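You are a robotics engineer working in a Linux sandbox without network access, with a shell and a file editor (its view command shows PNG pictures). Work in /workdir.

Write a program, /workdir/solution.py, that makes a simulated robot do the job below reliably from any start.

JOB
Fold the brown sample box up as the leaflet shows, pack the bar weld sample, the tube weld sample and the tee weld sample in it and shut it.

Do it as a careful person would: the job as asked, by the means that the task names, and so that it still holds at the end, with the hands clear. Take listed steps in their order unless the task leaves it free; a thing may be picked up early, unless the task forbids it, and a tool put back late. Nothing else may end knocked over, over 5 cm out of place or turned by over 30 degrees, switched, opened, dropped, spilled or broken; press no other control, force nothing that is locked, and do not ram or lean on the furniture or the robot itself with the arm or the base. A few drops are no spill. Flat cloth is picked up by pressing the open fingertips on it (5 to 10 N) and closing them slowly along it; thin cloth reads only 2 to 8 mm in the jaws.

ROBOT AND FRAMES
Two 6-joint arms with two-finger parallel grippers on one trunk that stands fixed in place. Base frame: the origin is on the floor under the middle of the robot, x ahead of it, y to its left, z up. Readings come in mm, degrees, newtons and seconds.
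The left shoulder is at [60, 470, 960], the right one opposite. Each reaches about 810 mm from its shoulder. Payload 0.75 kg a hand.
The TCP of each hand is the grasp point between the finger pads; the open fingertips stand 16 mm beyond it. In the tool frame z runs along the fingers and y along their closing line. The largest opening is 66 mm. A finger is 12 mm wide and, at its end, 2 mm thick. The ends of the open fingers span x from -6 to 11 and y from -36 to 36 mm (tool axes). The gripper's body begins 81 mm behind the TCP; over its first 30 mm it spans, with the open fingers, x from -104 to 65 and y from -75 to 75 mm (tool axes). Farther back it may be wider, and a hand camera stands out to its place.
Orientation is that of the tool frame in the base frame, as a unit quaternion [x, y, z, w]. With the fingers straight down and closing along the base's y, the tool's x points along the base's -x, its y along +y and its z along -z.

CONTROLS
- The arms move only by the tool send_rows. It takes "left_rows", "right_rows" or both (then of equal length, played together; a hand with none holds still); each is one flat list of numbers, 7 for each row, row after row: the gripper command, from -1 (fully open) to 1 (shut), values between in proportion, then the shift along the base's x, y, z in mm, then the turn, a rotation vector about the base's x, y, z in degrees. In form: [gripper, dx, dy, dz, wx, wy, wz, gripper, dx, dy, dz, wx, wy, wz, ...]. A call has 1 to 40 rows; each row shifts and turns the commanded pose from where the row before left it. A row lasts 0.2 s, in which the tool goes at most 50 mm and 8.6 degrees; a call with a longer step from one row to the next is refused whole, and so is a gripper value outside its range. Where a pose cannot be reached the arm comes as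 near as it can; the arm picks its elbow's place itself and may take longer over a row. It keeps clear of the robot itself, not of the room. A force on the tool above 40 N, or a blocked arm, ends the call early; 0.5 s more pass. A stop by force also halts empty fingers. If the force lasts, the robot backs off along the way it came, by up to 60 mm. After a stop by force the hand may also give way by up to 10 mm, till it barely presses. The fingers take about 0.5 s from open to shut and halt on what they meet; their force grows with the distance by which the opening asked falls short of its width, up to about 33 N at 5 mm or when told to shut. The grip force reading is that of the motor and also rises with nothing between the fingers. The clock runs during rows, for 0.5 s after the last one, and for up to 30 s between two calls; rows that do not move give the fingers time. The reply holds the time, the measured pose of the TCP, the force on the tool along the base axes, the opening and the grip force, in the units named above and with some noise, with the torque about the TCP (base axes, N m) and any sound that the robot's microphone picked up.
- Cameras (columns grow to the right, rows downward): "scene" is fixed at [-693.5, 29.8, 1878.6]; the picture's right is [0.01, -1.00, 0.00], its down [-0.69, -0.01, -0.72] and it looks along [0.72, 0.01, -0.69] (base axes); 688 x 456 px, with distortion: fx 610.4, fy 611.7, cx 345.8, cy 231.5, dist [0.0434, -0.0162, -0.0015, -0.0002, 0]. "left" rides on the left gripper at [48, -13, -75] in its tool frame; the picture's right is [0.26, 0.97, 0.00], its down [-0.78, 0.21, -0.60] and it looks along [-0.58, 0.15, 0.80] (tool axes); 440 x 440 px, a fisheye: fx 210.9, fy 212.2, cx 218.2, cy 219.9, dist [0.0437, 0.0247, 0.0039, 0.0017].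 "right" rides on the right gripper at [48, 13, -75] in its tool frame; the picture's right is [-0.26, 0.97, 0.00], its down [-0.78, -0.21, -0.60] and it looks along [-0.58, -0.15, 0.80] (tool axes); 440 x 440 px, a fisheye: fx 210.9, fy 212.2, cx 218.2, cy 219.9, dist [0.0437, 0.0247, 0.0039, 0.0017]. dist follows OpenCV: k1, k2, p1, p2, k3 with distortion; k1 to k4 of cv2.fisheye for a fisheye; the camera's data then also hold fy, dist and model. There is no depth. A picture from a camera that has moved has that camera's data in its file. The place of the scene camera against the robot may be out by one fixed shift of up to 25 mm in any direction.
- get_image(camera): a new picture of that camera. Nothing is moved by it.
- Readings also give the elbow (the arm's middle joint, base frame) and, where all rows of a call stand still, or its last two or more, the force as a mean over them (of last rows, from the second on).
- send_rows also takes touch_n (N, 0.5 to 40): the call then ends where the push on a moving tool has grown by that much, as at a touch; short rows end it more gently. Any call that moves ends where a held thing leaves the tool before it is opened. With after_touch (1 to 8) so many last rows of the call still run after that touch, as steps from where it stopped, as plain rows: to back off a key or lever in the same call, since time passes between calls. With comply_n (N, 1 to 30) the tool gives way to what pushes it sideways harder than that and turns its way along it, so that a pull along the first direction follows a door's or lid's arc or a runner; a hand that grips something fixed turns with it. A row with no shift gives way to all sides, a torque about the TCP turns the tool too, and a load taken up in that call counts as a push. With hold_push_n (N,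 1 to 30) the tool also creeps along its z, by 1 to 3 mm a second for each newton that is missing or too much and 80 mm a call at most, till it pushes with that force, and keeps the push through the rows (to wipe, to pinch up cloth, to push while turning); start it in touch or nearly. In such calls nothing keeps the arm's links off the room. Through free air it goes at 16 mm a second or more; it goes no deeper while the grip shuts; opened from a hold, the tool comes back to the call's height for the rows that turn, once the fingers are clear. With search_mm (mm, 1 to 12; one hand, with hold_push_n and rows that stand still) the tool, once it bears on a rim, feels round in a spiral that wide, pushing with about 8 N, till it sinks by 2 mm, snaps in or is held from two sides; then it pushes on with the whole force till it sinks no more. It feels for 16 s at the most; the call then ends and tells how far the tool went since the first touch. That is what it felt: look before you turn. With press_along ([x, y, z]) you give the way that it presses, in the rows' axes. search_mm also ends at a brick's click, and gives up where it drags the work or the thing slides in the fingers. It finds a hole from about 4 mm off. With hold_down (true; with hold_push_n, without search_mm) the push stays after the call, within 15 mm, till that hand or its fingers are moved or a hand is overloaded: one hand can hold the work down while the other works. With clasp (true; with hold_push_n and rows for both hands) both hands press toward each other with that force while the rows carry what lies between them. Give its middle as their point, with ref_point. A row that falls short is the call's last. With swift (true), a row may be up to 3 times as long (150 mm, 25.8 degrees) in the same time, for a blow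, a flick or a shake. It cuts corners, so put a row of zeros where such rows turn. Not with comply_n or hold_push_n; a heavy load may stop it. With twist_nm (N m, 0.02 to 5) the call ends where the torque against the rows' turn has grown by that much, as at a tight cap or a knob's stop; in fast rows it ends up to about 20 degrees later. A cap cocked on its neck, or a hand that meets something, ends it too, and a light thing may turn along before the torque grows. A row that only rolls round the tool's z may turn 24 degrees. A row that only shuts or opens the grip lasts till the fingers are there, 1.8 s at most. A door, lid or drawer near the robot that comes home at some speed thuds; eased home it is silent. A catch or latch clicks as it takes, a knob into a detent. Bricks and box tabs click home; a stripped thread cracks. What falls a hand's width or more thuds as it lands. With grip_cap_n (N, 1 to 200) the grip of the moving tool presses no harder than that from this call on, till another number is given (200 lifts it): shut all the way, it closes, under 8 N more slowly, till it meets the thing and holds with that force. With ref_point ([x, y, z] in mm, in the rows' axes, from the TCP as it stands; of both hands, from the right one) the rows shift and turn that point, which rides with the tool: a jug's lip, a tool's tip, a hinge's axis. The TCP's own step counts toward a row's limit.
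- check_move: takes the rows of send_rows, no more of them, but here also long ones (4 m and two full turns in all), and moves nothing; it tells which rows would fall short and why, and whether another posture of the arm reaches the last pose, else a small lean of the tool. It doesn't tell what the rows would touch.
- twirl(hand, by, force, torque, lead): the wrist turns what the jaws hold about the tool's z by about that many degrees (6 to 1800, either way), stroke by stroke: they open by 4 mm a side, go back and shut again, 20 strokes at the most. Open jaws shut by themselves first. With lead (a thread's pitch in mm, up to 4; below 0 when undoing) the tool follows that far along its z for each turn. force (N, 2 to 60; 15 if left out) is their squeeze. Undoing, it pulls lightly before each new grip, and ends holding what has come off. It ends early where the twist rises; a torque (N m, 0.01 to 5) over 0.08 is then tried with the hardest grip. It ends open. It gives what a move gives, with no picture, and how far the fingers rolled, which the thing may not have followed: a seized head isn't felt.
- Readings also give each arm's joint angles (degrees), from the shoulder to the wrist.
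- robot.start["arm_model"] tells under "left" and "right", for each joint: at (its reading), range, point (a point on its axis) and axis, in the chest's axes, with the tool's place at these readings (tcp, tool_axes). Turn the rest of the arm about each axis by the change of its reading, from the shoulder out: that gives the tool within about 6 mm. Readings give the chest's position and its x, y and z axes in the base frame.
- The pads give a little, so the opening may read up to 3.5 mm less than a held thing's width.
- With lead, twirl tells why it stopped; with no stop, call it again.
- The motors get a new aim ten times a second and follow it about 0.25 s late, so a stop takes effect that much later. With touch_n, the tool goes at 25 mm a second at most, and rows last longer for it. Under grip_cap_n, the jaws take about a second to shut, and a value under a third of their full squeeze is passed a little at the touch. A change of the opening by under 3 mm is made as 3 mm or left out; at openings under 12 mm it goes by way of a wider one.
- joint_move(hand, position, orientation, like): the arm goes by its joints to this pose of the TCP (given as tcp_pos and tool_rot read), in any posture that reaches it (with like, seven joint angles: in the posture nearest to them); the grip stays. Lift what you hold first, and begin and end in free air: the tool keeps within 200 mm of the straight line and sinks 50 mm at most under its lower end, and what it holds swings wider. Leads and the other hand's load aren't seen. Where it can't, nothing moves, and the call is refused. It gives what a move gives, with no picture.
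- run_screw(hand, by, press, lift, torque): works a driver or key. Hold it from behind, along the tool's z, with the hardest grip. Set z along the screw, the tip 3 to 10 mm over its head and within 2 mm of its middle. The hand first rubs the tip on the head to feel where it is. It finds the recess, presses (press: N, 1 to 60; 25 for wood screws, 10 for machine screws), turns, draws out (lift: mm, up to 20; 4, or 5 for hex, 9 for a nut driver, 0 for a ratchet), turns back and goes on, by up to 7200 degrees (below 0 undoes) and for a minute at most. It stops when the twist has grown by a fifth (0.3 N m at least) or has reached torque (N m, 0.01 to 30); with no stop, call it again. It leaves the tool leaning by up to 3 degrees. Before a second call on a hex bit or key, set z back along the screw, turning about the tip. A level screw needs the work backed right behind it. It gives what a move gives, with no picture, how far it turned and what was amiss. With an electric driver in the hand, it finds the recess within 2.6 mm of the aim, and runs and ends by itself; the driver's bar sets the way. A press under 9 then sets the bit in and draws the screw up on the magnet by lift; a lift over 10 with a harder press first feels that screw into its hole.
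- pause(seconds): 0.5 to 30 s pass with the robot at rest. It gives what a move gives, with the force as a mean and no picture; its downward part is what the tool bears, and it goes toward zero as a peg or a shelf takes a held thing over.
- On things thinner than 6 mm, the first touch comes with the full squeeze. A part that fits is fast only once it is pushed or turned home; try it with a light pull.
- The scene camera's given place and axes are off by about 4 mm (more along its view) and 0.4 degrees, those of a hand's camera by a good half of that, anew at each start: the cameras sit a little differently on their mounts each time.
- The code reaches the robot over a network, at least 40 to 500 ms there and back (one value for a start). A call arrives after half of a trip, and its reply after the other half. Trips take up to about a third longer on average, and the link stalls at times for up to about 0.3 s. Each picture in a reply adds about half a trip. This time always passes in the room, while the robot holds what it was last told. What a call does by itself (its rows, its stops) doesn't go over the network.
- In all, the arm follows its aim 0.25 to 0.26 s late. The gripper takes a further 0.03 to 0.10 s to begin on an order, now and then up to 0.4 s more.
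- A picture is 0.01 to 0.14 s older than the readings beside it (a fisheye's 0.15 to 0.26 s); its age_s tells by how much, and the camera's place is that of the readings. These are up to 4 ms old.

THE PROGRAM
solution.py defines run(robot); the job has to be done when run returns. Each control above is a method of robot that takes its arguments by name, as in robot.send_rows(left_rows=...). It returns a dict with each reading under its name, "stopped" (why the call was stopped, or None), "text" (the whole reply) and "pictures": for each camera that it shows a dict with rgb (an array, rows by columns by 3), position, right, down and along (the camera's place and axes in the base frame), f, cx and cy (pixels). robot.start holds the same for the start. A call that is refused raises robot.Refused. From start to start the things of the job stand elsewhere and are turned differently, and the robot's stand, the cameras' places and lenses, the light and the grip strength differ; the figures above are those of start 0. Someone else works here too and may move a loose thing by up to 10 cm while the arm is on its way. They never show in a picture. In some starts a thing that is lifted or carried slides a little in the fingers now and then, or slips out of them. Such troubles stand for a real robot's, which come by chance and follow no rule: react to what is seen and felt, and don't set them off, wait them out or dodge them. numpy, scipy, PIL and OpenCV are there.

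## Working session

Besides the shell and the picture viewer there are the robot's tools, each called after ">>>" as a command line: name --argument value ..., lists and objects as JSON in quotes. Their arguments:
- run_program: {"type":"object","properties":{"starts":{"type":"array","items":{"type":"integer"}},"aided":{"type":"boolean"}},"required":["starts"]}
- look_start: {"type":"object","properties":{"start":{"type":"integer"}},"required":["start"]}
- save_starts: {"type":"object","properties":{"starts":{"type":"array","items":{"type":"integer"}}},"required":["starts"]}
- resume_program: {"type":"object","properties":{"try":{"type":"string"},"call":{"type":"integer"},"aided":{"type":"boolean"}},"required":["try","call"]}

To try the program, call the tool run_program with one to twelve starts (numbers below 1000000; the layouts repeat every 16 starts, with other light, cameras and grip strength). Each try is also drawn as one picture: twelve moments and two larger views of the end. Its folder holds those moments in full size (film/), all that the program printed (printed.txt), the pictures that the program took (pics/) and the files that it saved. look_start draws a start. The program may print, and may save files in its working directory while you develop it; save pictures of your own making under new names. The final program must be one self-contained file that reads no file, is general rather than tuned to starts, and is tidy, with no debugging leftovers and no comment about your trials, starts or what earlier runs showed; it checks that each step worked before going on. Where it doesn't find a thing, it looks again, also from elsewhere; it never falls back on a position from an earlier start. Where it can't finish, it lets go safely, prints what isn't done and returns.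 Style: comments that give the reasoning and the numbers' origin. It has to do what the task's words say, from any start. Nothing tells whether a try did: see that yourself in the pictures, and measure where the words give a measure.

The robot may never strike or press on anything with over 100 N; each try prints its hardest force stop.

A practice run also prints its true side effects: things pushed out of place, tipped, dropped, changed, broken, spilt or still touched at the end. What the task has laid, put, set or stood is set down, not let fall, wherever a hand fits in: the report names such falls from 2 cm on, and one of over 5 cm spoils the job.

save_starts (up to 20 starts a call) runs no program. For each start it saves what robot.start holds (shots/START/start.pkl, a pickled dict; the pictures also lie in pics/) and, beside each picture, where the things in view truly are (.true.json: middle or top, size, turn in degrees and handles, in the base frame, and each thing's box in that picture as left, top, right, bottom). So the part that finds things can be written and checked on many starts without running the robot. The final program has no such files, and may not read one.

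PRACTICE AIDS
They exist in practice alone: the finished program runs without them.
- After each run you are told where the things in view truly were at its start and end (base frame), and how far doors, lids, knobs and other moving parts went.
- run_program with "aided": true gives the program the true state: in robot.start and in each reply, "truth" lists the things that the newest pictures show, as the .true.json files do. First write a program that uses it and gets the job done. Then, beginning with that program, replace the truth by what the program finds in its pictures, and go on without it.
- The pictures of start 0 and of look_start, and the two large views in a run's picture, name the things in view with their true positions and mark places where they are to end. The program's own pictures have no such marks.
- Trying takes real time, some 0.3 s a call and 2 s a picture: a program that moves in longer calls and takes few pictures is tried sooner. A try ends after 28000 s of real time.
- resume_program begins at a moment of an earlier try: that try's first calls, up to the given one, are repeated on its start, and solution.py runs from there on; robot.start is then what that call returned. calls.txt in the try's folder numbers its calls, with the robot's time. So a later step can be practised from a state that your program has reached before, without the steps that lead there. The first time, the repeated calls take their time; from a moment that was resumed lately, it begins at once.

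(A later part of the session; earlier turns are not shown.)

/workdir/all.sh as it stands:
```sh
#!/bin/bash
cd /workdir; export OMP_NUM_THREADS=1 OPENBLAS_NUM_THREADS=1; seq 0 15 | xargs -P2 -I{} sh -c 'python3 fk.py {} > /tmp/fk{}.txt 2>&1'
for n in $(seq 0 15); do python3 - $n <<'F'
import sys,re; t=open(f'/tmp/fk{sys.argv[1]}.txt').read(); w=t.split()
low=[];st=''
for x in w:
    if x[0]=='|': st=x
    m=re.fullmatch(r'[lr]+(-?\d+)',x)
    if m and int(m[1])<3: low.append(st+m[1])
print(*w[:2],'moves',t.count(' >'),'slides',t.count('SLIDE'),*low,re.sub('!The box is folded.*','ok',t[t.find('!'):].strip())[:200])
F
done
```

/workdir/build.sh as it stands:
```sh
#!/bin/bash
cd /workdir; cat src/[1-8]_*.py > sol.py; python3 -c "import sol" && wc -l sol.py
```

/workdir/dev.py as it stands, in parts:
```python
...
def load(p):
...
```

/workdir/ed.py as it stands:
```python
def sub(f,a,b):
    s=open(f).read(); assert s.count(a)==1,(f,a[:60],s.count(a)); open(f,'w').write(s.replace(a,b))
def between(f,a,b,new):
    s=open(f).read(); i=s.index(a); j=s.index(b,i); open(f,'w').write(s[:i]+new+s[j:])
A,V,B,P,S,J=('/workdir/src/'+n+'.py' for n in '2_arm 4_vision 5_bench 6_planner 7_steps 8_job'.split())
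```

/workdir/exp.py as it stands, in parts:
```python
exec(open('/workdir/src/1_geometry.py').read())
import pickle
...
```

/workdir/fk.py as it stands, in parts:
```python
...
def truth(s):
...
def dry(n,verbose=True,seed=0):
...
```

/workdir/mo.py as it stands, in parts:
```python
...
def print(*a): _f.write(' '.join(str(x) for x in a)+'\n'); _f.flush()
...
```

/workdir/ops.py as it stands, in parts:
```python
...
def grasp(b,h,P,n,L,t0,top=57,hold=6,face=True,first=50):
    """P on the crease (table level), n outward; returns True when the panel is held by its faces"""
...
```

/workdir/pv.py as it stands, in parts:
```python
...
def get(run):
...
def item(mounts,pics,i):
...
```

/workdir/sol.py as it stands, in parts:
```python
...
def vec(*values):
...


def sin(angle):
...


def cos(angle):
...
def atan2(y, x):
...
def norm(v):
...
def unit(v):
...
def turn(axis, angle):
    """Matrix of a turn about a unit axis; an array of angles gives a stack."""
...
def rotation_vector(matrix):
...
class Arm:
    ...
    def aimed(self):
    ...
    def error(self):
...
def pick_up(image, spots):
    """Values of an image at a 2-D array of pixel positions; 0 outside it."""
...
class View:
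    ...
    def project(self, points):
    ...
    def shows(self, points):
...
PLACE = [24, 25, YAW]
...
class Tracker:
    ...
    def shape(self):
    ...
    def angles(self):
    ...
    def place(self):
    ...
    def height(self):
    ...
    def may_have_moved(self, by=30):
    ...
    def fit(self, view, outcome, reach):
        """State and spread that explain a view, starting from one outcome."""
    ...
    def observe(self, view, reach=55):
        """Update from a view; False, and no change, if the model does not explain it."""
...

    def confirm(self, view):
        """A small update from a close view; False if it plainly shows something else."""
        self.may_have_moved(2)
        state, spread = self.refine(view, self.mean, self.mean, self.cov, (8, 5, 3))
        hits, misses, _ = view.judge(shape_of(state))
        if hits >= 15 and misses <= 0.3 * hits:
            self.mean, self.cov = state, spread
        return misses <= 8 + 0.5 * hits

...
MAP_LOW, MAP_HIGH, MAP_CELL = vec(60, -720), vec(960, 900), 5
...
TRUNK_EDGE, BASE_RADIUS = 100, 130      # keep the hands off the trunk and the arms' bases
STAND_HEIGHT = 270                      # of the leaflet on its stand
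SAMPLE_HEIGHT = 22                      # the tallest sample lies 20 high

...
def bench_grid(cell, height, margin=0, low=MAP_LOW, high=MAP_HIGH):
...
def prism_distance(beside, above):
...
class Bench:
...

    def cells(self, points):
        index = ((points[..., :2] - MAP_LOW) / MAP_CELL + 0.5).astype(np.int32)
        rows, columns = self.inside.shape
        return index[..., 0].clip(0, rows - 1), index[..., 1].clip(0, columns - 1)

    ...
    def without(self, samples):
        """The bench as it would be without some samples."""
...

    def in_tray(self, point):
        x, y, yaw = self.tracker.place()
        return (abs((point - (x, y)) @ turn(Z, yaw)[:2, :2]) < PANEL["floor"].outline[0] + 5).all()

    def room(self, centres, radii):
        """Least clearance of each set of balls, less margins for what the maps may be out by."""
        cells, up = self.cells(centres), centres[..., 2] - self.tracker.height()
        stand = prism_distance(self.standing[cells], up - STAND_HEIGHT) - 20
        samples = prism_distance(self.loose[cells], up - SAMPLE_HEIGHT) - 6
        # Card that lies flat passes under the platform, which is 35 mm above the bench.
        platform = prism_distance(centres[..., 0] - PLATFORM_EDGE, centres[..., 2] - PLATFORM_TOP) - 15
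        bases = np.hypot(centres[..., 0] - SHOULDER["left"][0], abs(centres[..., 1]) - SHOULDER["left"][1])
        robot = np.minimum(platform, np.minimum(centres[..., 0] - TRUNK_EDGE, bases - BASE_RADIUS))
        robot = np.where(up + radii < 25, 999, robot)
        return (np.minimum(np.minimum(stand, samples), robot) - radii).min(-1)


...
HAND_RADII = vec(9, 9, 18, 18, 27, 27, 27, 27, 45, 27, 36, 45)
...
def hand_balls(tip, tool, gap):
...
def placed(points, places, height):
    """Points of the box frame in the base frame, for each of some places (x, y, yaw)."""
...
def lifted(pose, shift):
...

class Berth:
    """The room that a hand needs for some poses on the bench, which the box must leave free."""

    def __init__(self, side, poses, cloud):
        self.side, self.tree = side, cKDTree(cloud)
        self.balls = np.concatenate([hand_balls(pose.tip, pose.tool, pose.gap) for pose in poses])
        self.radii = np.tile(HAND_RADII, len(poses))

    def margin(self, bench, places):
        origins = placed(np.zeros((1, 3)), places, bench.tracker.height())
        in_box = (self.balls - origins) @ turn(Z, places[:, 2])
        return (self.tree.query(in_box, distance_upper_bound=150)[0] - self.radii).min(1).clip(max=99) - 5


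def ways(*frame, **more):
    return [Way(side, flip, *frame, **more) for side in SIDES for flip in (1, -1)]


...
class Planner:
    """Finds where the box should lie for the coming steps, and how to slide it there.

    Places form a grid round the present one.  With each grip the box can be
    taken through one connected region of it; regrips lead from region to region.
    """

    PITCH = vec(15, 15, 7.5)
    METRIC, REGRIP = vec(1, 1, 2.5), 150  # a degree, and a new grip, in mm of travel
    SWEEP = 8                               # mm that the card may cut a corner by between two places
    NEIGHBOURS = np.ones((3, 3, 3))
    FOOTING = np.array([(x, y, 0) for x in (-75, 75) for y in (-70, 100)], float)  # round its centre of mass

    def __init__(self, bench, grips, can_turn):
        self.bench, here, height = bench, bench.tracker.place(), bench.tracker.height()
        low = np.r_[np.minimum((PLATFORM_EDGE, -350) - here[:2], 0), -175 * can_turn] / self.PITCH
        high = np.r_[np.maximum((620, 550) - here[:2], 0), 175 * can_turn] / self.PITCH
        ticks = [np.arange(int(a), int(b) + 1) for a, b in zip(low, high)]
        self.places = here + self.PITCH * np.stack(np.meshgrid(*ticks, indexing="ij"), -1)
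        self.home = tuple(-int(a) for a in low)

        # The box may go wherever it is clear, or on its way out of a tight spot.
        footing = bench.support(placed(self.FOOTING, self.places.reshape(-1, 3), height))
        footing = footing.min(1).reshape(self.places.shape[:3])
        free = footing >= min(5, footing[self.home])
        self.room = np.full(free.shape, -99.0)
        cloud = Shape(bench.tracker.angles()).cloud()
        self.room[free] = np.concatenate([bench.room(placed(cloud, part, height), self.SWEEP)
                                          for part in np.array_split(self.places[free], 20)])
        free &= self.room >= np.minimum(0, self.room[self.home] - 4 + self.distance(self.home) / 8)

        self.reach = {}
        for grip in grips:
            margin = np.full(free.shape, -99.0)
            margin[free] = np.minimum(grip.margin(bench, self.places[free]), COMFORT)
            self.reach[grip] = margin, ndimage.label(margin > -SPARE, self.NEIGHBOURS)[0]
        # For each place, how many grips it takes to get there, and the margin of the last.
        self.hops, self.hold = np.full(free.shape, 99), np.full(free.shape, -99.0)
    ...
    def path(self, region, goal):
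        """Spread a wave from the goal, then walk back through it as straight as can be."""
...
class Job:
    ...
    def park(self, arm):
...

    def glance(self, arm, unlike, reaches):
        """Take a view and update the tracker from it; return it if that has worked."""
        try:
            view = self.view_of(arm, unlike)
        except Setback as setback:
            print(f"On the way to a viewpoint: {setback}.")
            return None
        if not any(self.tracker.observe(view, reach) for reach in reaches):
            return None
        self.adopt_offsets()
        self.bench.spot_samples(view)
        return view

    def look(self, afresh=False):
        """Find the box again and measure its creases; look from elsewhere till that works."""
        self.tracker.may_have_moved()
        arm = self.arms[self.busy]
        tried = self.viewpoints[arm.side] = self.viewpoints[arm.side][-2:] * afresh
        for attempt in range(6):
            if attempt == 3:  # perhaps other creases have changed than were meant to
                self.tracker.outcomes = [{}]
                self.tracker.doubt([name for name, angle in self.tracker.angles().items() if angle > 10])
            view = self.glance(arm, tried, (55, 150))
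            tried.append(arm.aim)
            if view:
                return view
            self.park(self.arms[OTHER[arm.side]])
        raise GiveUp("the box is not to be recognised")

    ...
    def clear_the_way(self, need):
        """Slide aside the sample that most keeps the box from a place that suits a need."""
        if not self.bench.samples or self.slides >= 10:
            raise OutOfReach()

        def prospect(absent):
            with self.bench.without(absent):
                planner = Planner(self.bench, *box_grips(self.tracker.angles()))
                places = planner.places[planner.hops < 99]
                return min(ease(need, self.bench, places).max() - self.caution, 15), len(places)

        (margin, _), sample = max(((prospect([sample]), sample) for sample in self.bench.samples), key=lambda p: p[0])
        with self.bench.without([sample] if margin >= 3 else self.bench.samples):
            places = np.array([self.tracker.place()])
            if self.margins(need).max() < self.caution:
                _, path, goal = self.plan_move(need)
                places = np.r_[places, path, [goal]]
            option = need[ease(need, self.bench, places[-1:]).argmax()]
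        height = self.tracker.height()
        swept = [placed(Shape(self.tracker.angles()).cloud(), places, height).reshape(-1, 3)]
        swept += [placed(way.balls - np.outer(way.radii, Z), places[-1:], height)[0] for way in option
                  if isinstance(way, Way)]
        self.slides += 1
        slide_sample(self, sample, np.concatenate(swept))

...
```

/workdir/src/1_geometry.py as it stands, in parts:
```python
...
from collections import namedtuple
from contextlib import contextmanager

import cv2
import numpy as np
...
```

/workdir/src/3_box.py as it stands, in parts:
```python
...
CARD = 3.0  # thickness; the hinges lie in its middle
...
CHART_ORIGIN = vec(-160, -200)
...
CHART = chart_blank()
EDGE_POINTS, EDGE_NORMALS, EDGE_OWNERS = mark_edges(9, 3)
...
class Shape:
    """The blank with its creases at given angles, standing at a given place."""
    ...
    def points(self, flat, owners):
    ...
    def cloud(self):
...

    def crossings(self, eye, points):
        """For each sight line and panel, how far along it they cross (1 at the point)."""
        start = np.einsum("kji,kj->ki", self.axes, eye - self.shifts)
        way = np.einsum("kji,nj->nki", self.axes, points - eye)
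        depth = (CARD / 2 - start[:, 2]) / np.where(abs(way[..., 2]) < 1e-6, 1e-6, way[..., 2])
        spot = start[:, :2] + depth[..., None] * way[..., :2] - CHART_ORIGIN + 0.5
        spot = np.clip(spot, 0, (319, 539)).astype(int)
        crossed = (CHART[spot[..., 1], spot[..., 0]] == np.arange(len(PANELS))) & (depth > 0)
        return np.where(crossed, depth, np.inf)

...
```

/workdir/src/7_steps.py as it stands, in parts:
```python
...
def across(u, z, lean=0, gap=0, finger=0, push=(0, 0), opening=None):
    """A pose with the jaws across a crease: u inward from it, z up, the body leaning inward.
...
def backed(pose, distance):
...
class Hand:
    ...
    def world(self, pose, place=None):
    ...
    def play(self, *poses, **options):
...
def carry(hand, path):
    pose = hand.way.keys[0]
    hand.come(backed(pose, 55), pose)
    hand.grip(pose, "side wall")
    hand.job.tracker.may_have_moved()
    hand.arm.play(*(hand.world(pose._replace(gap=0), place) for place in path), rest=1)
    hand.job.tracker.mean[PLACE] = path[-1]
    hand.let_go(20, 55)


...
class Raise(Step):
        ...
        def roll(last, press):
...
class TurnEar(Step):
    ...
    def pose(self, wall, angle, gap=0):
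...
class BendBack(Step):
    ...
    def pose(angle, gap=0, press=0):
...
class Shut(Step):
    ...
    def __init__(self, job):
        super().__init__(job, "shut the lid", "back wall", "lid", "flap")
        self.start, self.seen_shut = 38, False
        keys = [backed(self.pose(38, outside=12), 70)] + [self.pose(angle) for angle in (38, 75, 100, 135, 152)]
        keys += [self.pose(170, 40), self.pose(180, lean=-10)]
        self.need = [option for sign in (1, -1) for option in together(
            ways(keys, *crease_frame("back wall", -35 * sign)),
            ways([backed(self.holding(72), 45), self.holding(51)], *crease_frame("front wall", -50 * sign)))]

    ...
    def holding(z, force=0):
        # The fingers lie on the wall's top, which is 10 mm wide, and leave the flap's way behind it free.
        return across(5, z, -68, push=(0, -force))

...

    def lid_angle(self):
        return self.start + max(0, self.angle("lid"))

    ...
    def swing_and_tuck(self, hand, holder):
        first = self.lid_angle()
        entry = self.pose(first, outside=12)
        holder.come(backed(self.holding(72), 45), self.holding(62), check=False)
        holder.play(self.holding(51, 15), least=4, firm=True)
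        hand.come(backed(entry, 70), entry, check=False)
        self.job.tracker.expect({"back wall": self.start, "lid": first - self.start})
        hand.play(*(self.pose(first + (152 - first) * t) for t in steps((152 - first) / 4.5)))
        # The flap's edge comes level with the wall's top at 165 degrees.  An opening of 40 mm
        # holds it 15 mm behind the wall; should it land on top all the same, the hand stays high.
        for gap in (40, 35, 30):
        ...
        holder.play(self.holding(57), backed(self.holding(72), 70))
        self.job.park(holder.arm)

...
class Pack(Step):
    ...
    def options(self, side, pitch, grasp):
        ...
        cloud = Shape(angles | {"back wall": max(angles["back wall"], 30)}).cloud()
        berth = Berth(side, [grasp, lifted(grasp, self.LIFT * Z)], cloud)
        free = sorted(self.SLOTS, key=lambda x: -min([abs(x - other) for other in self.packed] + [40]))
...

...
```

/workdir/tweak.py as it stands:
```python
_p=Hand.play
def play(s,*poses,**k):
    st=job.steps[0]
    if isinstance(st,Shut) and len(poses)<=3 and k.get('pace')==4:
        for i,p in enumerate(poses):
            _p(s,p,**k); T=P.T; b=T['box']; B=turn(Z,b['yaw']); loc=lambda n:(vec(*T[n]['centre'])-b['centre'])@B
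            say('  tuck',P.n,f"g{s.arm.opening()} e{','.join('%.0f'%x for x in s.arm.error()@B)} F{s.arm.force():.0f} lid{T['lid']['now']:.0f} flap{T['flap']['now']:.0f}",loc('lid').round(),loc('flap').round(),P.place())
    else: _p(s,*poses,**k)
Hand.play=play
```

View /workdir/runs/062_start5/film.png

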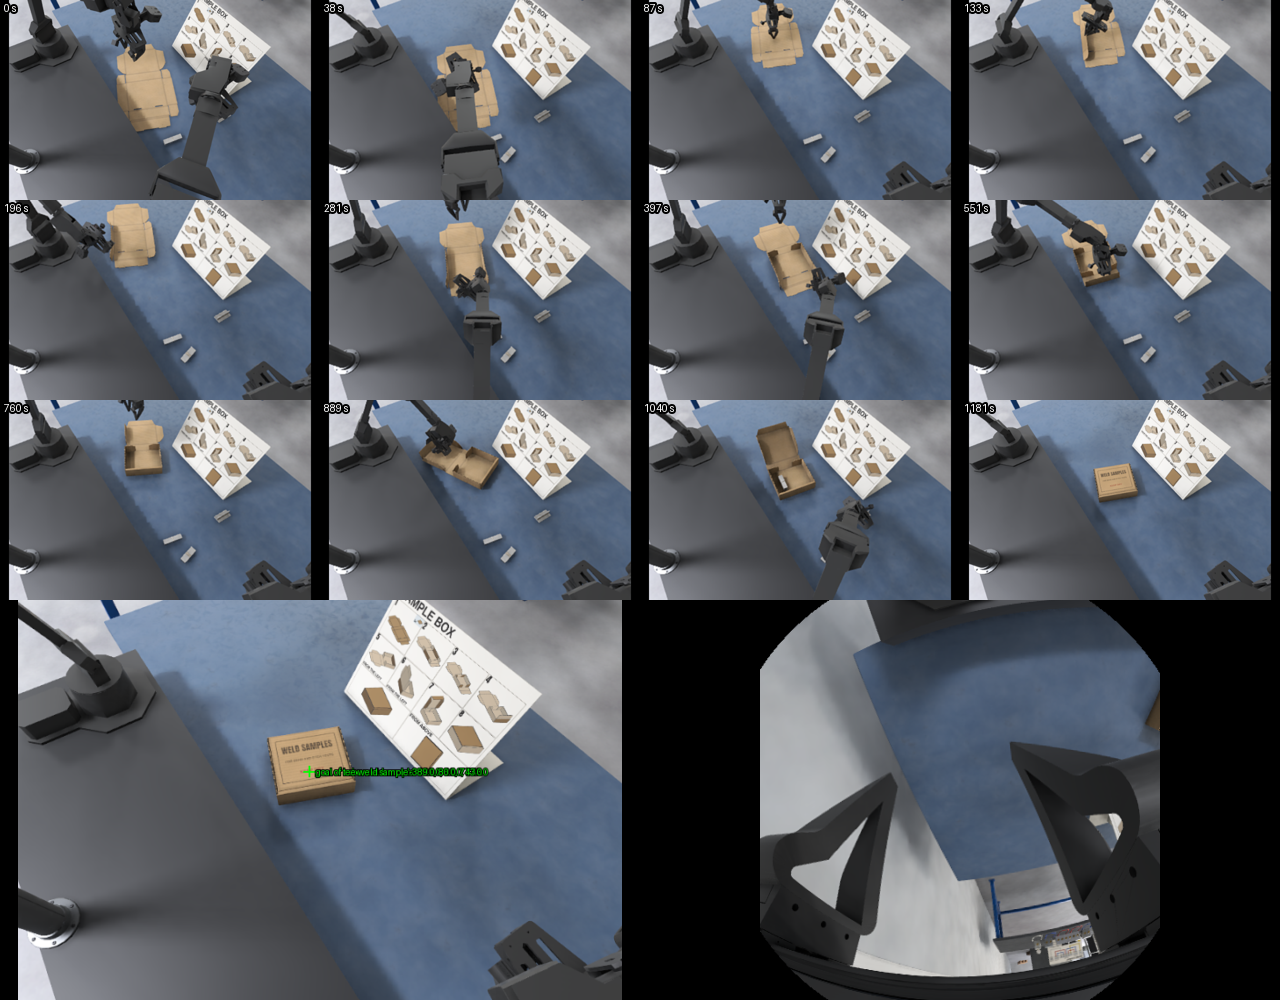

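```bash
cd /workdir; cat > e1.py <<'E'
from ed import *
between(S,"        # The flap's edge comes level with","        self.job.park(holder.arm)",'''        # The flap's edge comes level with the wall's top at 165 degrees.  An opening of 36 mm
        # holds it 15 mm behind the wall; should it land on top all the same, the hand stays high.
        for gap in (36, 30, 25):
            hand.play(self.tucking(154, gap), pace=3, least=6, rest=1)
            hand.play(self.tucking(162, gap), self.tucking(169, gap), pace=4, rest=2)
            if hand.arm.error()[2] < 5:
                break
            hand.play(self.pose(153, gap + 12), pace=6)
        hand.play(self.pose(171, 50, 14), self.pose(173, 60, 0), pace=4, least=4)
        holder.play(self.holding(51), backed(self.holding(52), 20), backed(self.holding(72), 70), least=3)
''')
sub(S,"    def lid_angle(self):",'''    def tucking(self, angle, gap):
        # The flap's spring takes some 4 N, under which the lid gives 4 mm till its wings bear on the ears.
        return self.pose(angle, gap, angle - 143, 106)._replace(push=-4 * Y)

    def lid_angle(self):''')
sub(S,"[self.pose(170, 40), self.pose(180, lean=-10)]","[self.tucking(169, 36), self.pose(180, lean=-10)]")
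sub(S,"return across(5, z, -68","return across(4, z, -68")

# carry: the box rides with the hand
sub(S,'''    hand.arm.play(*(hand.world(pose._replace(gap=0), place) for place in path), rest=1)
    hand.job.tracker.mean[PLACE] = path[-1]
''','''    places = [hand.job.tracker.place(), *path]
    poses = [hand.world(pose._replace(gap=0), place) for place in places]
    try:
        hand.arm.play(*poses[1:], rest=1)
    finally:  # even if the move is cut short, the box has come as far as the hand
        now = hand.arm.aimed()
        hand.job.tracker.mean[PLACE] = places[np.argmin(
            [norm(p.tip - now.tip) + norm(rotation_vector(p.tool @ now.tool.T)) for p in poses])]
''')

# dense check of the samples against the card
sub(B,'''        robot = np.where(up + radii < 25, 999, robot)
''','''        robot = np.where(up + radii < 25, norm(centres[..., :2]) - COLUMN_RADIUS, robot)
''')
sub(B,'''STAND_HEIGHT = 270 ''','''COLUMN_RADIUS = 160                     # keeps card off the column under the platform
STAND_HEIGHT = 270 ''')
sub(B,'''    def in_tray(self, point):''','''    def sample_balls(self):
        """Centres and radii of balls that enclose the samples, four to each."""
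        centres = [np.r_[s.centre + t * (s.length - s.width) * vec(cos(s.heading), sin(s.heading)), 0]
                   for s in self.samples for t in np.linspace(-0.5, 0.5, 4)]
        return (np.reshape(centres, (-1, 3)) + (self.tracker.height() + CARD) * Z,
                np.repeat([0.6 * s.width for s in self.samples], 4))

    def in_tray(self, point):''')
between(P,'class Berth:','def ways(','''class Berth:
    """Some balls on the bench that the box must keep clear of, such as a hand's at a sample."""

    def __init__(self, balls, radii, cloud, side=None):
        self.balls, self.radii, self.tree, self.side = balls, radii, cKDTree(cloud), side

    def margin(self, bench, places):
        origins = placed(np.zeros((1, 3)), places, bench.tracker.height())
        in_box = (self.balls - origins) @ turn(Z, places[:, 2])
        return (self.tree.query(in_box, distance_upper_bound=150)[0] - self.radii).min(1, initial=99) - 5


''')
sub(S,"berth = Berth(side, [grasp, lifted(grasp, self.LIFT * Z)], cloud)","""balls = hand_balls(grasp.tip + np.outer((0, self.LIFT), Z), grasp.tool, grasp.gap)
        berth = Berth(balls.reshape(-1, 3), np.tile(HAND_RADII, 2), cloud, side)""")
sub(P,'''        cloud = Shape(bench.tracker.angles()).cloud()
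        self.room[free] = np.concatenate([bench.room(placed(cloud, part, height), self.SWEEP)
                                          for part in np.array_split(self.places[free], 20)])
''','''        shape = Shape(bench.tracker.angles())
        samples = Berth(*bench.sample_balls(), shape.fine_cloud())
        with bench.without(bench.samples):
            self.room[free] = np.concatenate([
                np.minimum(bench.room(placed(shape.cloud(), part, height), 0), samples.margin(bench, part))
                for part in np.array_split(self.places[free], 20)]) - self.SWEEP
''')
sub(P,"SWEEP = 8                               #","SWEEP = 6                             #")
BX='/workdir/src/3_box.py'
sub(BX,'''    def crossings(self, eye, points):''','''    def fine_cloud(self):
        """Points 10 mm apart, for a sample could hide between those of the plain cloud."""
        spots = np.argwhere(CHART[::10, ::10] >= 0) * 10
        inner = np.c_[spots[:, ::-1] + CHART_ORIGIN, np.full(len(spots), CARD / 2)]
        return self.points(np.r_[EDGE_POINTS, inner], np.r_[EDGE_OWNERS, CHART[tuple(spots.T)]])

    def crossings(self, eye, points):''')
sub(J,"swept = [placed(Shape(self.tracker.angles()).cloud(), places, height).reshape(-1, 3)]","swept = [placed(Shape(self.tracker.angles()).fine_cloud()[::4], places, height).reshape(-1, 3)]")

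# re-find
sub(V,'''    def confirm(self, view):''','''    def relocate(self, view):
        """Look for the box wherever the view shows card, turned any way; True if it is found."""
        grid = bench_grid(8, self.height() + 10)
        card = (pick_up(view.kind, view.project(grid)) > 0.5) & view.shows(grid)
        if card.sum() < 200:
            return False
        before, middle = self.place(), Shape(self.angles()).cloud().mean(0)
        self.may_have_moved(80)
        trials = []
        for yaw in before[2] + np.arange(-180, 180, 45):
            self.mean[PLACE] = *(grid[card].mean(0) - turn(Z, yaw) @ middle)[:2], yaw
            score, _, _, state, _ = self.fit(view, self.outcomes[0], 90)
            trials.append((score, *state[PLACE]))
        self.mean[PLACE] = max(trials)[1:]
        if self.observe(view, 30):
            return True
        self.mean[PLACE] = before
        return False

    def confirm(self, view):''')
sub(J,'''    def glance(self, arm, unlike, reaches):''','''    def glance(self, arm, unlike, reaches, anywhere=False):''')
sub(J,'''        if not any(self.tracker.observe(view, reach) for reach in reaches):
            return None''','''        if not (any(self.tracker.observe(view, reach) for reach in reaches) or anywhere and self.tracker.relocate(view)):
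            return None''')
sub(J,"view = self.glance(arm, tried, (55, 150))","view = self.glance(arm, tried, (55, 150), anywhere=attempt > 0)")
E
python3 e1.py; ./build.sh; cat > /tmp/t5.py <<'E'
import sys; sys.path.insert(0,'/workdir')
from pv import *
m,pics=get('061_start3')
for i in range(49,55):
    v,t,T=item(m,pics,i); t0=time.time(); r=t.relocate(v); print(i,r,t.place().round(),T['box']['centre'],T['box']['yaw'],round(time.time()-t0,1))
E
OMP_NUM_THREADS=1 python3 /tmp/t5.py; ./o 061_start6 | tail -24 | cut -c1-170; ./o 061_start6 trace | sed -n '/Shut#1/,$p' | grep -v "travel\|view_of\|trim" | cut -c1-200 | head -14
```

```text
2337 sol.py
49 True [416. 105. 117.] [418.0, 108.0, 748.0] 121.0 1.3
50 True [412. 105. 120.] [418.0, 108.0, 748.0] 121.0 1.2
51 True [412. 104. 120.] [418.0, 108.0, 748.0] 121.0 1.3
52 True [412. 106. 120.] [418.0, 108.0, 748.0] 121.0 8.3
53 True [410. 108. 121.] [418.0, 108.0, 748.0] 121.0 8.1
54 True [416. 106. 119.] [418.0, 108.0, 748.0] 121.0 8.2
  look 482 @362,135,9 e-1,2,0 
[482] 969s Pack#2
  look 502 @363,135,9 e-2,4,0 
[502] 1007s Pack#3
  move l 361,139,9 > 316,94,-6
  look 511 @318,92,-7 e-2,4,1 
  look 531 @319,92,-7 e-3,1,1 
[531] 1061s Shut#1
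  541 stopped in row 7 (right hand): the force on the tool passed its limit at 40 N (t
! 541 To shut the lid: stopped in row 7 (right hand): the force on the tool passed its limit at 40 N (the readings are from after the stop); the commanded pose is now the
  unexplained 548 (55,)
  unexplained 548 (150,)
  unexplained 552 (55,)
  unexplained 552 (150,)
  unexplained 554 (55,)
  unexplained 554 (150,)
  unexplained 556 (55,)
  unexplained 556 (150,)
  unexplained 558 (55,)
  unexplained 558 (150,)
  unexplained 560 (55,)
  unexplained 560 (150,)
! 560 Stopped: the box is not to be recognised. Not done: shut the lid.
end 563 1145s cpu35 lfe=90 fw=89 rs=89 wt=83 bw=46 ls=89 rfe=90 iw=96 rbe=86 lbe=86 lid=40 lw=88 rw=88 flap=35
# [531] 1061s Shut#1
#  hands [('l', '-35,82,0', 1), ('r', '50,-82,0', 1)] 11
533 come:1232 r e-2,-2,-1 F-3,-6,6 g0.0 
536 swing_and_tuck:1784 r e-1,-1,1 F-5,-8,29 g0.0 tub=318,89,753,-97
538 come:1232 l e-0,0,1 F1,1,5 g66.0 
539 swing_and_tuck:1787 l e1,1,-1 F-7,15,1 g66.0 lid=62 bar=370,90,751,83
540 swing_and_tuck:1789 l e1,-13,14 F-1,-1,11 g56.9 lid=76 flap=54 @=319,93,-7 tub=318,90,753,-97 tee=271,101,753,83
541 swing_and_tuck:1791 l e-1,8,8 F-4,10,1 g56.2 stopped in row 7 (right hand): the force on the tool passed its limit at 40 N (t lid=80 lw=88 flap=33 @=322,105,-10 bar=373,99,751,80 tub=321,102,753,-
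# ! 541 To shut the lid: stopped in row 7 (right hand): the force on the tool passed its limit at 40 N (the readings are from after the stop); the commanded pose is now the measured one; looking again
542 withdraw:2050 l e2,-2,5 F3,-4,-4 g66.0 lid=77
543 withdraw:2051 l e1,-8,7 F1,-1,-4 g66.0 bw=46 flap=35
544 withdraw:2050 r e1,1,1 F0,0,-2 g17.9 
545 withdraw:2051 r e5,6,11 F5,7,-8 g17.9 lid=40
546 regain_command:245 
```

>>> resume_program --try "061_start5" --call 549 --aided true

```text
start 5: the program ran to its end; ended at 1163 s after 26 calls; force stops 0; side effects: none; picture: runs/063_start5/film.png
truly, at the start (base frame, mm): brown sample box middle [324.0, 59.0, 741.0], turned -24.0 degrees; bar weld sample middle [313.0, -291.0, 748.0], turned -168.0 degrees; brown sample box inside top [325.0, 60.0, 743.0], turned -24.0 degrees; tube weld sample middle [298.0, -203.0, 750.0], turned 168.0 degrees; tee weld sample middle [554.0, -235.0, 750.0], turned 178.0 degrees; brown sample box left side middle [218.0, 106.0, 741.0], turned to 0.0 degrees (shut 90.0, open 0.0); brown sample box right front ear middle [386.0, -87.0, 741.0], turned to -0.0 degrees (shut 90.0, open 0.0); brown sample box front wall middle [281.0, -38.0, 741.0], turned to -0.0 degrees (shut 90.0, open 0.0); brown sample box back wall middle [367.0, 155.0, 741.0], turned to -0.0 degrees (shut 90.0, open 0.0); brown sample box left front ear middle [175.0, 7.0, 741.0], turned to -0.0 degrees (shut 90.0, open 0.0); brown sample box wall top middle [270.0, -63.0, 741.0], turned to -0.0 degrees (shut 90.0, open 0.0); brown sample box left back ear middle [261.0, 202.0, 741.0], turned to 0.0 degrees (shut 90.0, open 0.0); brown sample box inner wall middle [259.0, -88.0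, 741.0], turned to 0.0 degrees (shut 90.0, open 0.0); brown sample box right side middle [430.0, 12.0, 741.0], turned to 0.0 degrees (shut 90.0, open 0.0); brown sample box right back ear middle [472.0, 108.0, 741.0], turned to 0.0 degrees (shut 90.0, open 0.0); brown sample box lid middle [408.0, 247.0, 741.0], turned to 0.0 degrees (shut 90.0, open 0.0)
truly, at the end (base frame, mm): brown sample box inside top [388.0, 112.0, 743.0], turned -10.0 degrees
truly, parts that move: brown sample box left side turns from 90 (shut) to 0 (open) degrees: 0 at the start, 0 to 89.6 on the way, 89.6 at the end; brown sample box right front ear turns from 90 (shut) to 0 (open) degrees: -0 at the start, -0 to -0 on the way, -0 at the end; brown sample box front wall turns from 90 (shut) to 0 (open) degrees: -0 at the start, -0 to 90.6 on the way, 89.4 at the end; brown sample box back wall turns from 90 (shut) to 0 (open) degrees: -0 at the start, -0 to 90.5 on the way, 87.3 at the end; brown sample box left front ear turns from 90 (shut) to 0 (open) degrees: -0 at the start, -0 to -0 on the way, -0 at the end; brown sample box wall top turns from 90 (shut) to 0 (open) degrees: -0 at the start, -0 to 88.1 on the way, 87.7 at the end; brown sample box left back ear turns from 90 (shut) to 0 (open) degrees: 0 at the start, 0 to 90 on the way, 89.4 at the end; brown sample box inner wall turns from 90 (shut) to 0 (open) degrees: 0 at the start, 0 to 91.4 on the way, 91.4 at the end
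The box is folded, packed and shut.
```

```bash
cd /workdir; ./o 063_start5 trace | cut -c1-170 | grep -v "trim" | sed -n '8,40p'; python3 pv.py 061_start6 $(python3 -c "
from pv import *
m,p=get('061_start6'); print(*range(len(p)-6,len(p)-3))")
```

```text
554 travel:2078 l e-0,1,3 F1,0,5 g65.7 @=387,110,-10 tub=343,118,753,80
555 come:1266 l e0,0,2 F2,1,4 g65.7 
557 swing_and_tuck:1832 l e1,-1,1 F2,-1,4 g65.7 bw=90 lbe=90 lid=62 bar=436,105,751,81
558 swing_and_tuck:1836 l e-0,-1,0 F-9,4,2 g36.6 bw=84 lid=71 flap=121 tee=390,110,753,-100
559 swing_and_tuck:1837 l e-0,0,0 F-10,8,3 g36.6 bw=86 lid=78 flap=124
#   tuck 559 g36.6 e-0,0,0 F13 lid78 flap124 [-0. 12. 71.] [  1. -56.  74.] [387. 110. -10.]
560 swing_and_tuck:1837 l e-0,1,-0 F-10,10,2 g36.6 lid=84 flap=126 lw=88
#   tuck 560 g36.6 e-0,1,-0 F14 lid84 flap126 [ 0.  9. 62.] [  1. -58.  58.] [387. 110. -10.]
561 swing_and_tuck:1841 l e3,2,-0 F10,-12,-2 g50.2 bw=88 flap=94
#   tuck 561 g50.2 e3,2,-0 F16 lid84 flap94 [ 1.  8. 59.] [  1. -69.  51.] [387. 110. -10.]
562 swing_and_tuck:1841 l e2,1,-0 F10,-11,-2 g60.7 lid=87 flap=92
#   tuck 562 g60.7 e2,1,-0 F15 lid87 flap92 [ 1.  8. 57.] [  1. -69.  46.] [387. 110. -10.]
563 swing_and_tuck:1842 r e3,1,-1 F5,7,-7 g0.0 fw=89
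564 travel:2078 r e0,0,-1 F0,1,-4 g66.0 
565 act:1816 l e0,7,-4 F6,-5,8 g65.7 bw=90 lid=92 flap=88
566 act:1817 
567 act:1818 l e4,4,-4 F0,1,-6 g65.7 bw=87
568 act:1819 
569 travel:2078 l e2,1,-0 F-0,0,-6 g65.7 rbe=89
570 view_of:2138 pic0 
#   look 570 @387,110,-10 e-7,-0,0 bw=87(+3) lid=92(-11) flap=87(-14)
571 travel:2078 l e2,2,0 F10,-1,-2 g65.7 
572 view_of:2138 pic1 
#   look 572 @387,110,-10 e-6,-2,-0 bw=87(+3) lid=92(-5) flap=87(-21)
573 travel:2078 l e-1,-2,0 F-15,11,-6 g65.7 
574 view_of:2138 pic2 
#   look 574 @387,110,-10 e-3,1,0 bw=87(+3) lid=92(-5) flap=87(-22)
# ! 574 The box is folded, packed and shut.
575 travel:2078 l e2,2,2 F7,2,5 g65.7 
# end 575 1163s cpu4 ls=90 rfe=90 fw=89 bw=87 lfe=90 wt=88 lbe=89 iw=91 rs=90 rbe=89 lid=92 rw=88 flap=87 lw=88
```

```bash
cd /workdir; ./all.sh
```

```text
0 1131s moves 18 slides 3 |lw1 |f2 ok
1 941s moves 8 slides 0 ok
2 938s moves 8 slides 0 ok
3 1027s moves 11 slides 0 |f2 ok
4 951s moves 8 slides 0 ok
5 962s moves 10 slides 0 |lfe1 ok
6 1153s moves 18 slides 2 |B-8 ok
7 914s moves 7 slides 0 ok
8 925s moves 8 slides 0 ok
9 926s moves 8 slides 0 ok
10 1041s moves 13 slides 2 |lbe2 |iw0 ok
11 256s moves 12 slides 10 !To fold up the right side: the box does not go where it is moved; looking again. >r(341,42,163) SLIDEr(313,-30>363,-79) >r(341,42,163) SLIDEr(363,-79>313,-30) !Stopped: the box cannot be brought with
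12 955s moves 9 slides 0 ok
13 887s moves 6 slides 0 ok
14 966s moves 9 slides 0 ok
15 935s moves 8 slides 0 ok
```

```bash
cd /workdir; cut -c1-900 /tmp/fk11.txt /tmp/fk6.txt /tmp/fk0.txt; cat > plan_view.py <<'E'
"""top view of a dry run's moves: plan_view.py N first last"""
from fk import *
n,a,b=map(int,sys.argv[1:4]); tiles=[]; count=[0]
def draw_state(job,places=(),extra=None):
    bn=job.bench; im=np.zeros((*bn.inside.shape,3),np.uint8); im[bn.inside>0]=(70,90,130); im[bn.standing<0]=220; im[bn.loose<0]=(255,255,255); im[:int((190-60)/5)]//=2
    im=cv2.resize(im,None,fx=2,fy=2,interpolation=cv2.INTER_NEAREST); px=lambda p:(int((p[1]+720)/2.5),int((p[0]-60)/2.5))
    for pl,col in [(job.tracker.place(),(230,170,90))]+[(p,(0,255,0)) for p in places]:
        for p in placed(Shape(job.tracker.angles()).points(EDGE_POINTS,EDGE_OWNERS),np.array([pl]),740)[0]: cv2.circle(im,px(p),0,col,-1)
    if extra is not None: cv2.line(im,px(extra[0]),px(extra[1]),(255,0,0),2)
    return np.ascontiguousarray(im[::-1,::-1][40:,40:-120])
J_=[None]; PM=Job.plan_move
def pm(s,need):
    r=PM(s,need); count[0]+=1
    if a<=count[0]<=b: tiles.append(draw_state(s,[r[1][-1]]))
    if count[0]>b: raise KeyboardInterrupt
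    return r
Job.plan_move=pm
try: dry(n)
except KeyboardInterrupt: pass
while len(tiles)%3: tiles.append(tiles[0]*0)
cv2.imwrite('v/a.png',np.vstack([np.hstack(tiles[i:i+3]) for i in range(0,len(tiles),3)])[...,::-1])
E
OMP_NUM_THREADS=1 python3 plan_view.py 11 1 6
```

```text
11 256s 128c cpu59 |ls >l(392,186,51) l70 l38 |rs >l(403,145,59) l43 >r(344,44,163) SLIDEr(395,-86>334,-51) >r(344,44,163) SLIDEr(334,-51>285,-2) >r(344,44,163) SLIDEr(285,-2>363,-79) >r(344,44,163) SLIDEr(363,-79>313,-30) >r(344,44,163) SLIDEr(313,-30>363,-79) >r(344,44,163) SLIDEr(363,-79>313,-30) >r(344,44,163) SLIDEr(313,-30>363,-79) >r(344,44,163) SLIDEr(363,-79>313,-30) !To fold up the right side: the box does not go where it is moved; looking again. >r(341,42,163) SLIDEr(313,-30>363,-79) >r(341,42,163) SLIDEr(363,-79>313,-30) !Stopped: the box cannot be brought within reach. Not done: fold up the right side; turn in the left back ear; 
6 1153s 445c cpu48 |ls l31 >l(405,177,49) l36 |rs >l(364,149,19) l58 >l(422,-98,-49) SLIDEl(525,-29>574,155) >r(377,22,41) SLIDEr(419,-110>553,-244) >r(377,22,41) l16 |lbe >r(421,23,18) lr21 |rbe lr8 |lfe rl61 |rfe >l(347,-11,-12) rl41 |iw >l(361,-40,26) r37 r32 |fw r14 |L >l(360,48,6) rl28 |lw >l(337,5,-23) l48 >l(358,507,-29) l45 |rw l20 >l(349,538,-14) >l(322,521,3) l28 |f l38 l37 |B >l(326,522,-20) >l(360,535,4) l-8 |P l77 >l(327,434,-19) >l(308,105,-3) r35 >l(363,100,5) r35 |S lr10 !The box is folded, packed and shut.
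0 1131s 442c cpu37 |rs >l(328,284,-118) l31 l4 |ls >l(334,165,-88) l53 l21 |lbe >l(423,36,-6) SLIDEr(372,21>421,-28) >l(423,36,-6) SLIDEr(421,-28>456,-89) >l(348,81,-21) >l(409,54,-6) SLIDEr(456,-89>524,-71) >l(394,54,-6) lr33 |rbe lr5 |lfe lr14 |rfe >l(350,36,-37) rl41 |iw >l(350,216,24) l26 >l(335,352,33) l9 |fw >l(369,135,27) l11 |L >l(357,105,13) rl18 |lw >l(388,23,-16) l47 l1 |rw l15 >l(495,152,91) l24 |f >l(401,66,16) l36 l2 |B >l(398,30,-28) l19 |P r44 r40 >l(377,96,-13) l7 |S >l(342,90,3) lr12 !The box is folded, packed and shut.
```

View /workdir/v/a.png

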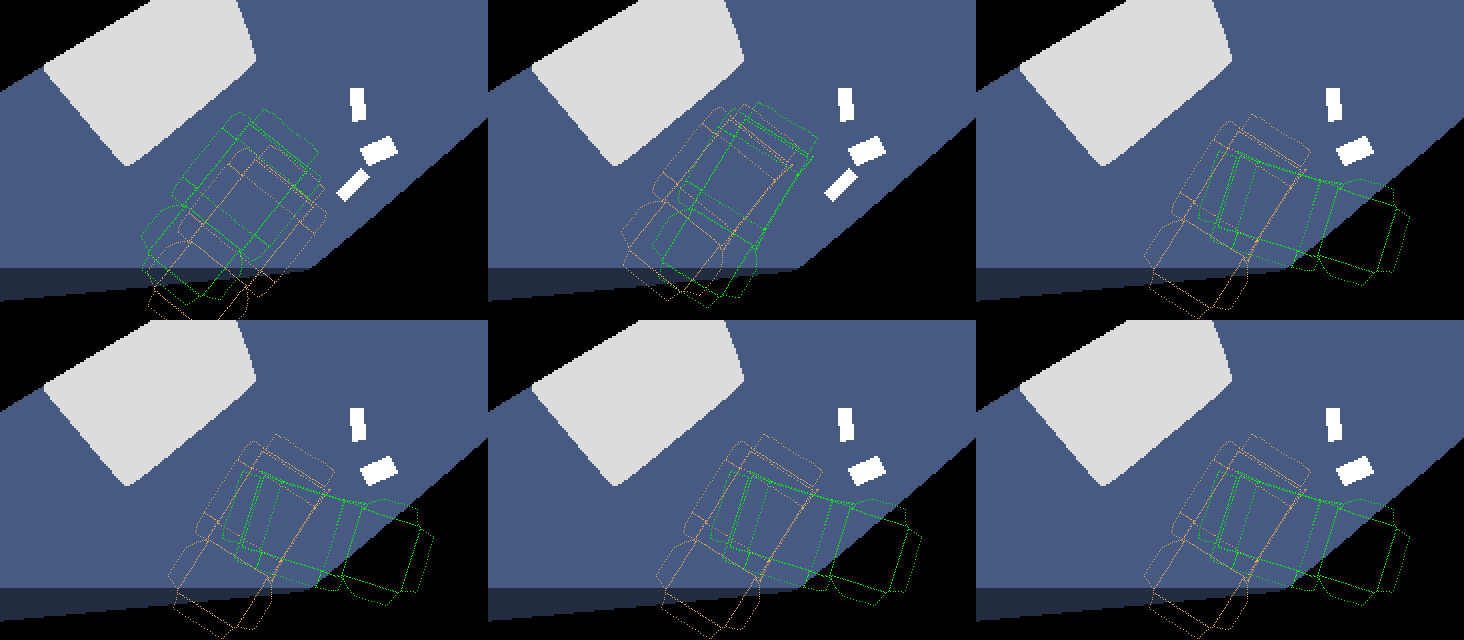

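```bash
cd /workdir; cat > /tmp/t6.py <<'E'
import sys; sys.path.insert(0,'/workdir')
from fk import *
def lean(standing):
    hull=cv2.approxPolyDP(cv2.convexHull(cv2.findNonZero(standing.astype('u1'))),3,True)[:,0,::-1]*MAP_CELL+MAP_LOW
    out=[]
    for a,b in zip(hull,np.roll(hull,-1,0)):
        n=unit((b-a)[::-1]*(1,-1)); n*=np.sign(n@(hull.mean(0)-a))
        out.append((norm(b-a)*(n@unit(a+b)>0.2),n,a))
    return max(out,key=lambda o:o[0])
for n in range(16):
    ins,st=pickle.load(open(f'/workdir/maps/{n}.pkl','rb')); T=truth(n); L=T.get('leaflet')
    if not (st<0).any(): print(n,'none',L and L['centre']); continue
    l,nn,a=lean(st<0); print(n,ndimage.label(st<0)[1],round(l),round(atan2(nn[1],nn[0])),L and (L['centre'],L['yaw'],L['size'],round((vec(*L['centre'][:2])-a)@nn)))
E
python3 /tmp/t6.py
```

```text
0 1 417 56 None
1 1 410 20 None
2 1 418 7 None
3 1 421 37 ([606.0, 467.0, 873.0], -55.0, [420.0, 193.0, 265.0], 88)
4 1 402 52 None
5 1 415 1 None
6 1 414 46 None
7 1 381 -14 None
8 1 410 -1 None
9 1 404 -12 None
10 1 314 53 None
11 1 345 39 None
12 1 413 11 None
13 1 415 9 None
14 1 409 39 None
15 1 414 15 None
```

```bash
cd /workdir; head -32 src/1_geometry.py; cat > e1.py <<'E'
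from ed import *
sub('/workdir/src/1_geometry.py','from contextlib import contextmanager\n','from contextlib import contextmanager\nfrom functools import cached_property\n')
sub(B,'''    def cells(self, points):''','''    @cached_property
    def setback(self):
        """By how much the leaflet's face recedes for each mm of height; it is a tent, 420 mm long."""
        if self.standing.min() < 0:
            hull = cv2.convexHull(cv2.findNonZero((self.standing < 0).astype(np.uint8)))
            hull = cv2.approxPolyDP(hull, 3, True)[:, 0, ::-1] * MAP_CELL + MAP_LOW
            for a, b in zip(hull, np.roll(hull, -1, 0)):
                inward = unit((b - a)[::-1] * (1, -1))
                inward *= np.sign(inward @ (hull.mean(0) - a))
                if 280 < norm(b - a) < 450 and inward @ unit(a + b) > 0.6:  # the face toward the robot
                    return STAND_SLOPE * inward
        return np.zeros(2)

    def cells(self, points):''')
sub(B,'''        stand = prism_distance(self.standing[cells], up - STAND_HEIGHT) - 20
''','''        footing = self.cells(centres[..., :2] - np.minimum(up, STAND_HEIGHT)[..., None] * self.setback)
        stand = prism_distance(self.standing[footing], up - STAND_HEIGHT) - 20
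''')
sub(B,'''STAND_HEIGHT = 270                      # of the leaflet on its stand
''','''STAND_HEIGHT, STAND_SLOPE = 270, 0.3    # of the leaflet on its stand; its face leans back by 20 degrees
''')
sub(S,"for gap in (36, 30, 25):","for gap in (38, 32, 26):")
sub(S,"An opening of 36 mm","An opening of 38 mm")
sub(S,"self.tucking(169, 36)","self.tucking(169, 38)")
E
python3 e1.py; ./build.sh; rm tweak.py; ./all.sh; cut -c1-700 /tmp/fk11.txt /tmp/fk6.txt /tmp/fk0.txt /tmp/fk10.txt
```

```text
"""Fold the mailer box, pack the three weld samples in it and shut it.

The hand cameras follow a hinged model of the blank; the same fit calibrates
the arms.  Before every step the program looks, checks that a hand can do the
step where the box lies, and slides the box elsewhere if none can.  Folded card
springs back, so each crease is bent well past the angle that it has to keep.

Units are mm, degrees, newtons and seconds.  The box frame has its origin on
the bench under the middle of the box floor, y toward the lid and z up.
"""
import itertools
import re
from collections import namedtuple
from contextlib import contextmanager

import cv2
import numpy as np
from scipy import ndimage
from scipy.spatial import cKDTree
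from scipy.spatial.transform import Rotation

X, Y, Z = np.eye(3)
NO_FORCE = np.zeros(3)
SIDES = ("left", "right")


class Setback(Exception):
    """A step did not go as planned; it may be tried again."""


class OutOfReach(Exception):
    """The box cannot be brought to where a step can be done."""
2352 sol.py
0 579s moves 14 slides 10 !To roll the inner wall over and latch it: the box does not go where it is moved; looking again. >l(538,-9,-176) SLIDEr(570,-208>619,-257) >l(538,-9,-176) SLIDEr(619,-257>570,-208) !Stopped: the box c
1 976s moves 10 slides 0 ok
2 925s moves 7 slides 0 |lw0 !To fold up the right wing: the left arm would fall short; looking again. l14 !To fold up the right wing: the left arm would fall short; looking again. >l(448,36,19) l56 l39 |f l42 l26 |B >l(425,89,-2
3 992s moves 11 slides 0 ok
4 933s moves 8 slides 0 ok
5 940s moves 8 slides 0 ok
6 1033s moves 12 slides 0 ok
7 908s moves 6 slides 0 |lfe2 |rfe2 |lw1 !To fold up the right wing: the left arm would fall short; looking again. l14 >l(433,54,22) l51 |f l36 l21 |B >l(415,96,-21) l39 |P r29 r18 r7 |S lr26 ok
8 938s moves 8 slides 0 ok
9 920s moves 8 slides 0 |L2 ok
10 1007s moves 11 slides 1 ok
11 982s moves 10 slides 0 |lfe0 ok
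12 903s moves 6 slides 0 ok
13 913s moves 7 slides 0 ok
14 912s moves 8 slides 0 |lbe1 ok
15 965s moves 10 slides 0 ok
11 982s 383c cpu20 |ls >l(392,156,51) l57 l30 |rs l43 >l(384,89,51) l41 |lbe >l(420,102,35) lr12 |rbe lr10 |lfe rl0 |rfe >l(335,297,12) lr35 |iw l23 l25 |fw l19 |L >l(342,112,7) rl16 |lw >l(527,90,61) l36 l8 |rw l76 l40 |f >l(479,85,32) l35 l13 |B >l(424,248,170) l28 |P l4 >l(358,116,5) r33 >l(358,85,-16) r35 |S lr34 !The box is folded, packed and shut.
6 1033s 399c cpu24 |ls l31 >l(405,192,49) l36 |rs l9 >l(343,196,12) l13 |lbe >l(424,209,41) lr18 |rbe >l(324,210,11) lr34 |lfe >l(354,119,18) rl17 |rfe >l(337,284,11) lr44 |iw l27 l8 |fw l22 |L >l(336,243,14) rl19 |lw >l(524,139,75) l42 l27 |rw l57 l29 |f >l(484,123,31) l32 l16 |B >l(426,241,168) l26 |P l15 >l(364,119,4) r31 >l(361,80,-18) r42 |S lr22 !The box is folded, packed and shut.
0 579s 245c cpu73 |rs >l(328,284,-118) l31 l4 |ls >l(334,210,-155) l65 l45 |lbe >l(378,233,-164) lr22 |rbe lr25 |lfe lr3 |rfe >l(413,188,-149) lr8 |iw l34 l12 |fw l48 |L >l(389,77,10) SLIDEl(558,15>607,199) >l(524,-43,-192) SLIDEr(570,-138>570,-208) >l(524,-43,-192) SLIDEr(570,-208>619,-257) >l(524,-43,-192) SLIDEr(619,-257>570,-208) >l(524,-43,-192) SLIDEr(570,-208>619,-257) >l(524,-43,-192) SLIDEr(619,-257>570,-208) >l(524,-43,-192) SLIDEr(570,-208>619,-257) >l(524,-43,-192) SLIDEr(619,-257>570,-208) !To roll the inner wall over and latch it: the box does not go where it is moved; looking again. >l(538,-9,-176) SLIDEr(570,-208>619,-257) >l(538,-9,-176) SLIDEr(619,-257>570,-208) !Stopped: t
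10 1007s 392c cpu23 |rs l18 >l(323,229,26) l34 |ls >l(417,260,41) l73 l10 |lbe >l(405,287,33) lr6 |rbe >l(336,273,3) lr24 |lfe >l(381,152,10) SLIDEr(452,-31>586,-165) >l(381,152,10) lr23 |rfe >l(364,242,18) lr36 |iw l35 >l(319,304,4) l37 |fw l28 |L >l(329,246,6) rl25 |lw >l(523,199,66) l34 l9 |rw l58 l20 |f >l(391,119,2) l39 l42 |B l9 |P l54 r32 l6 |S lr20 !The box is folded, packed and shut.
```

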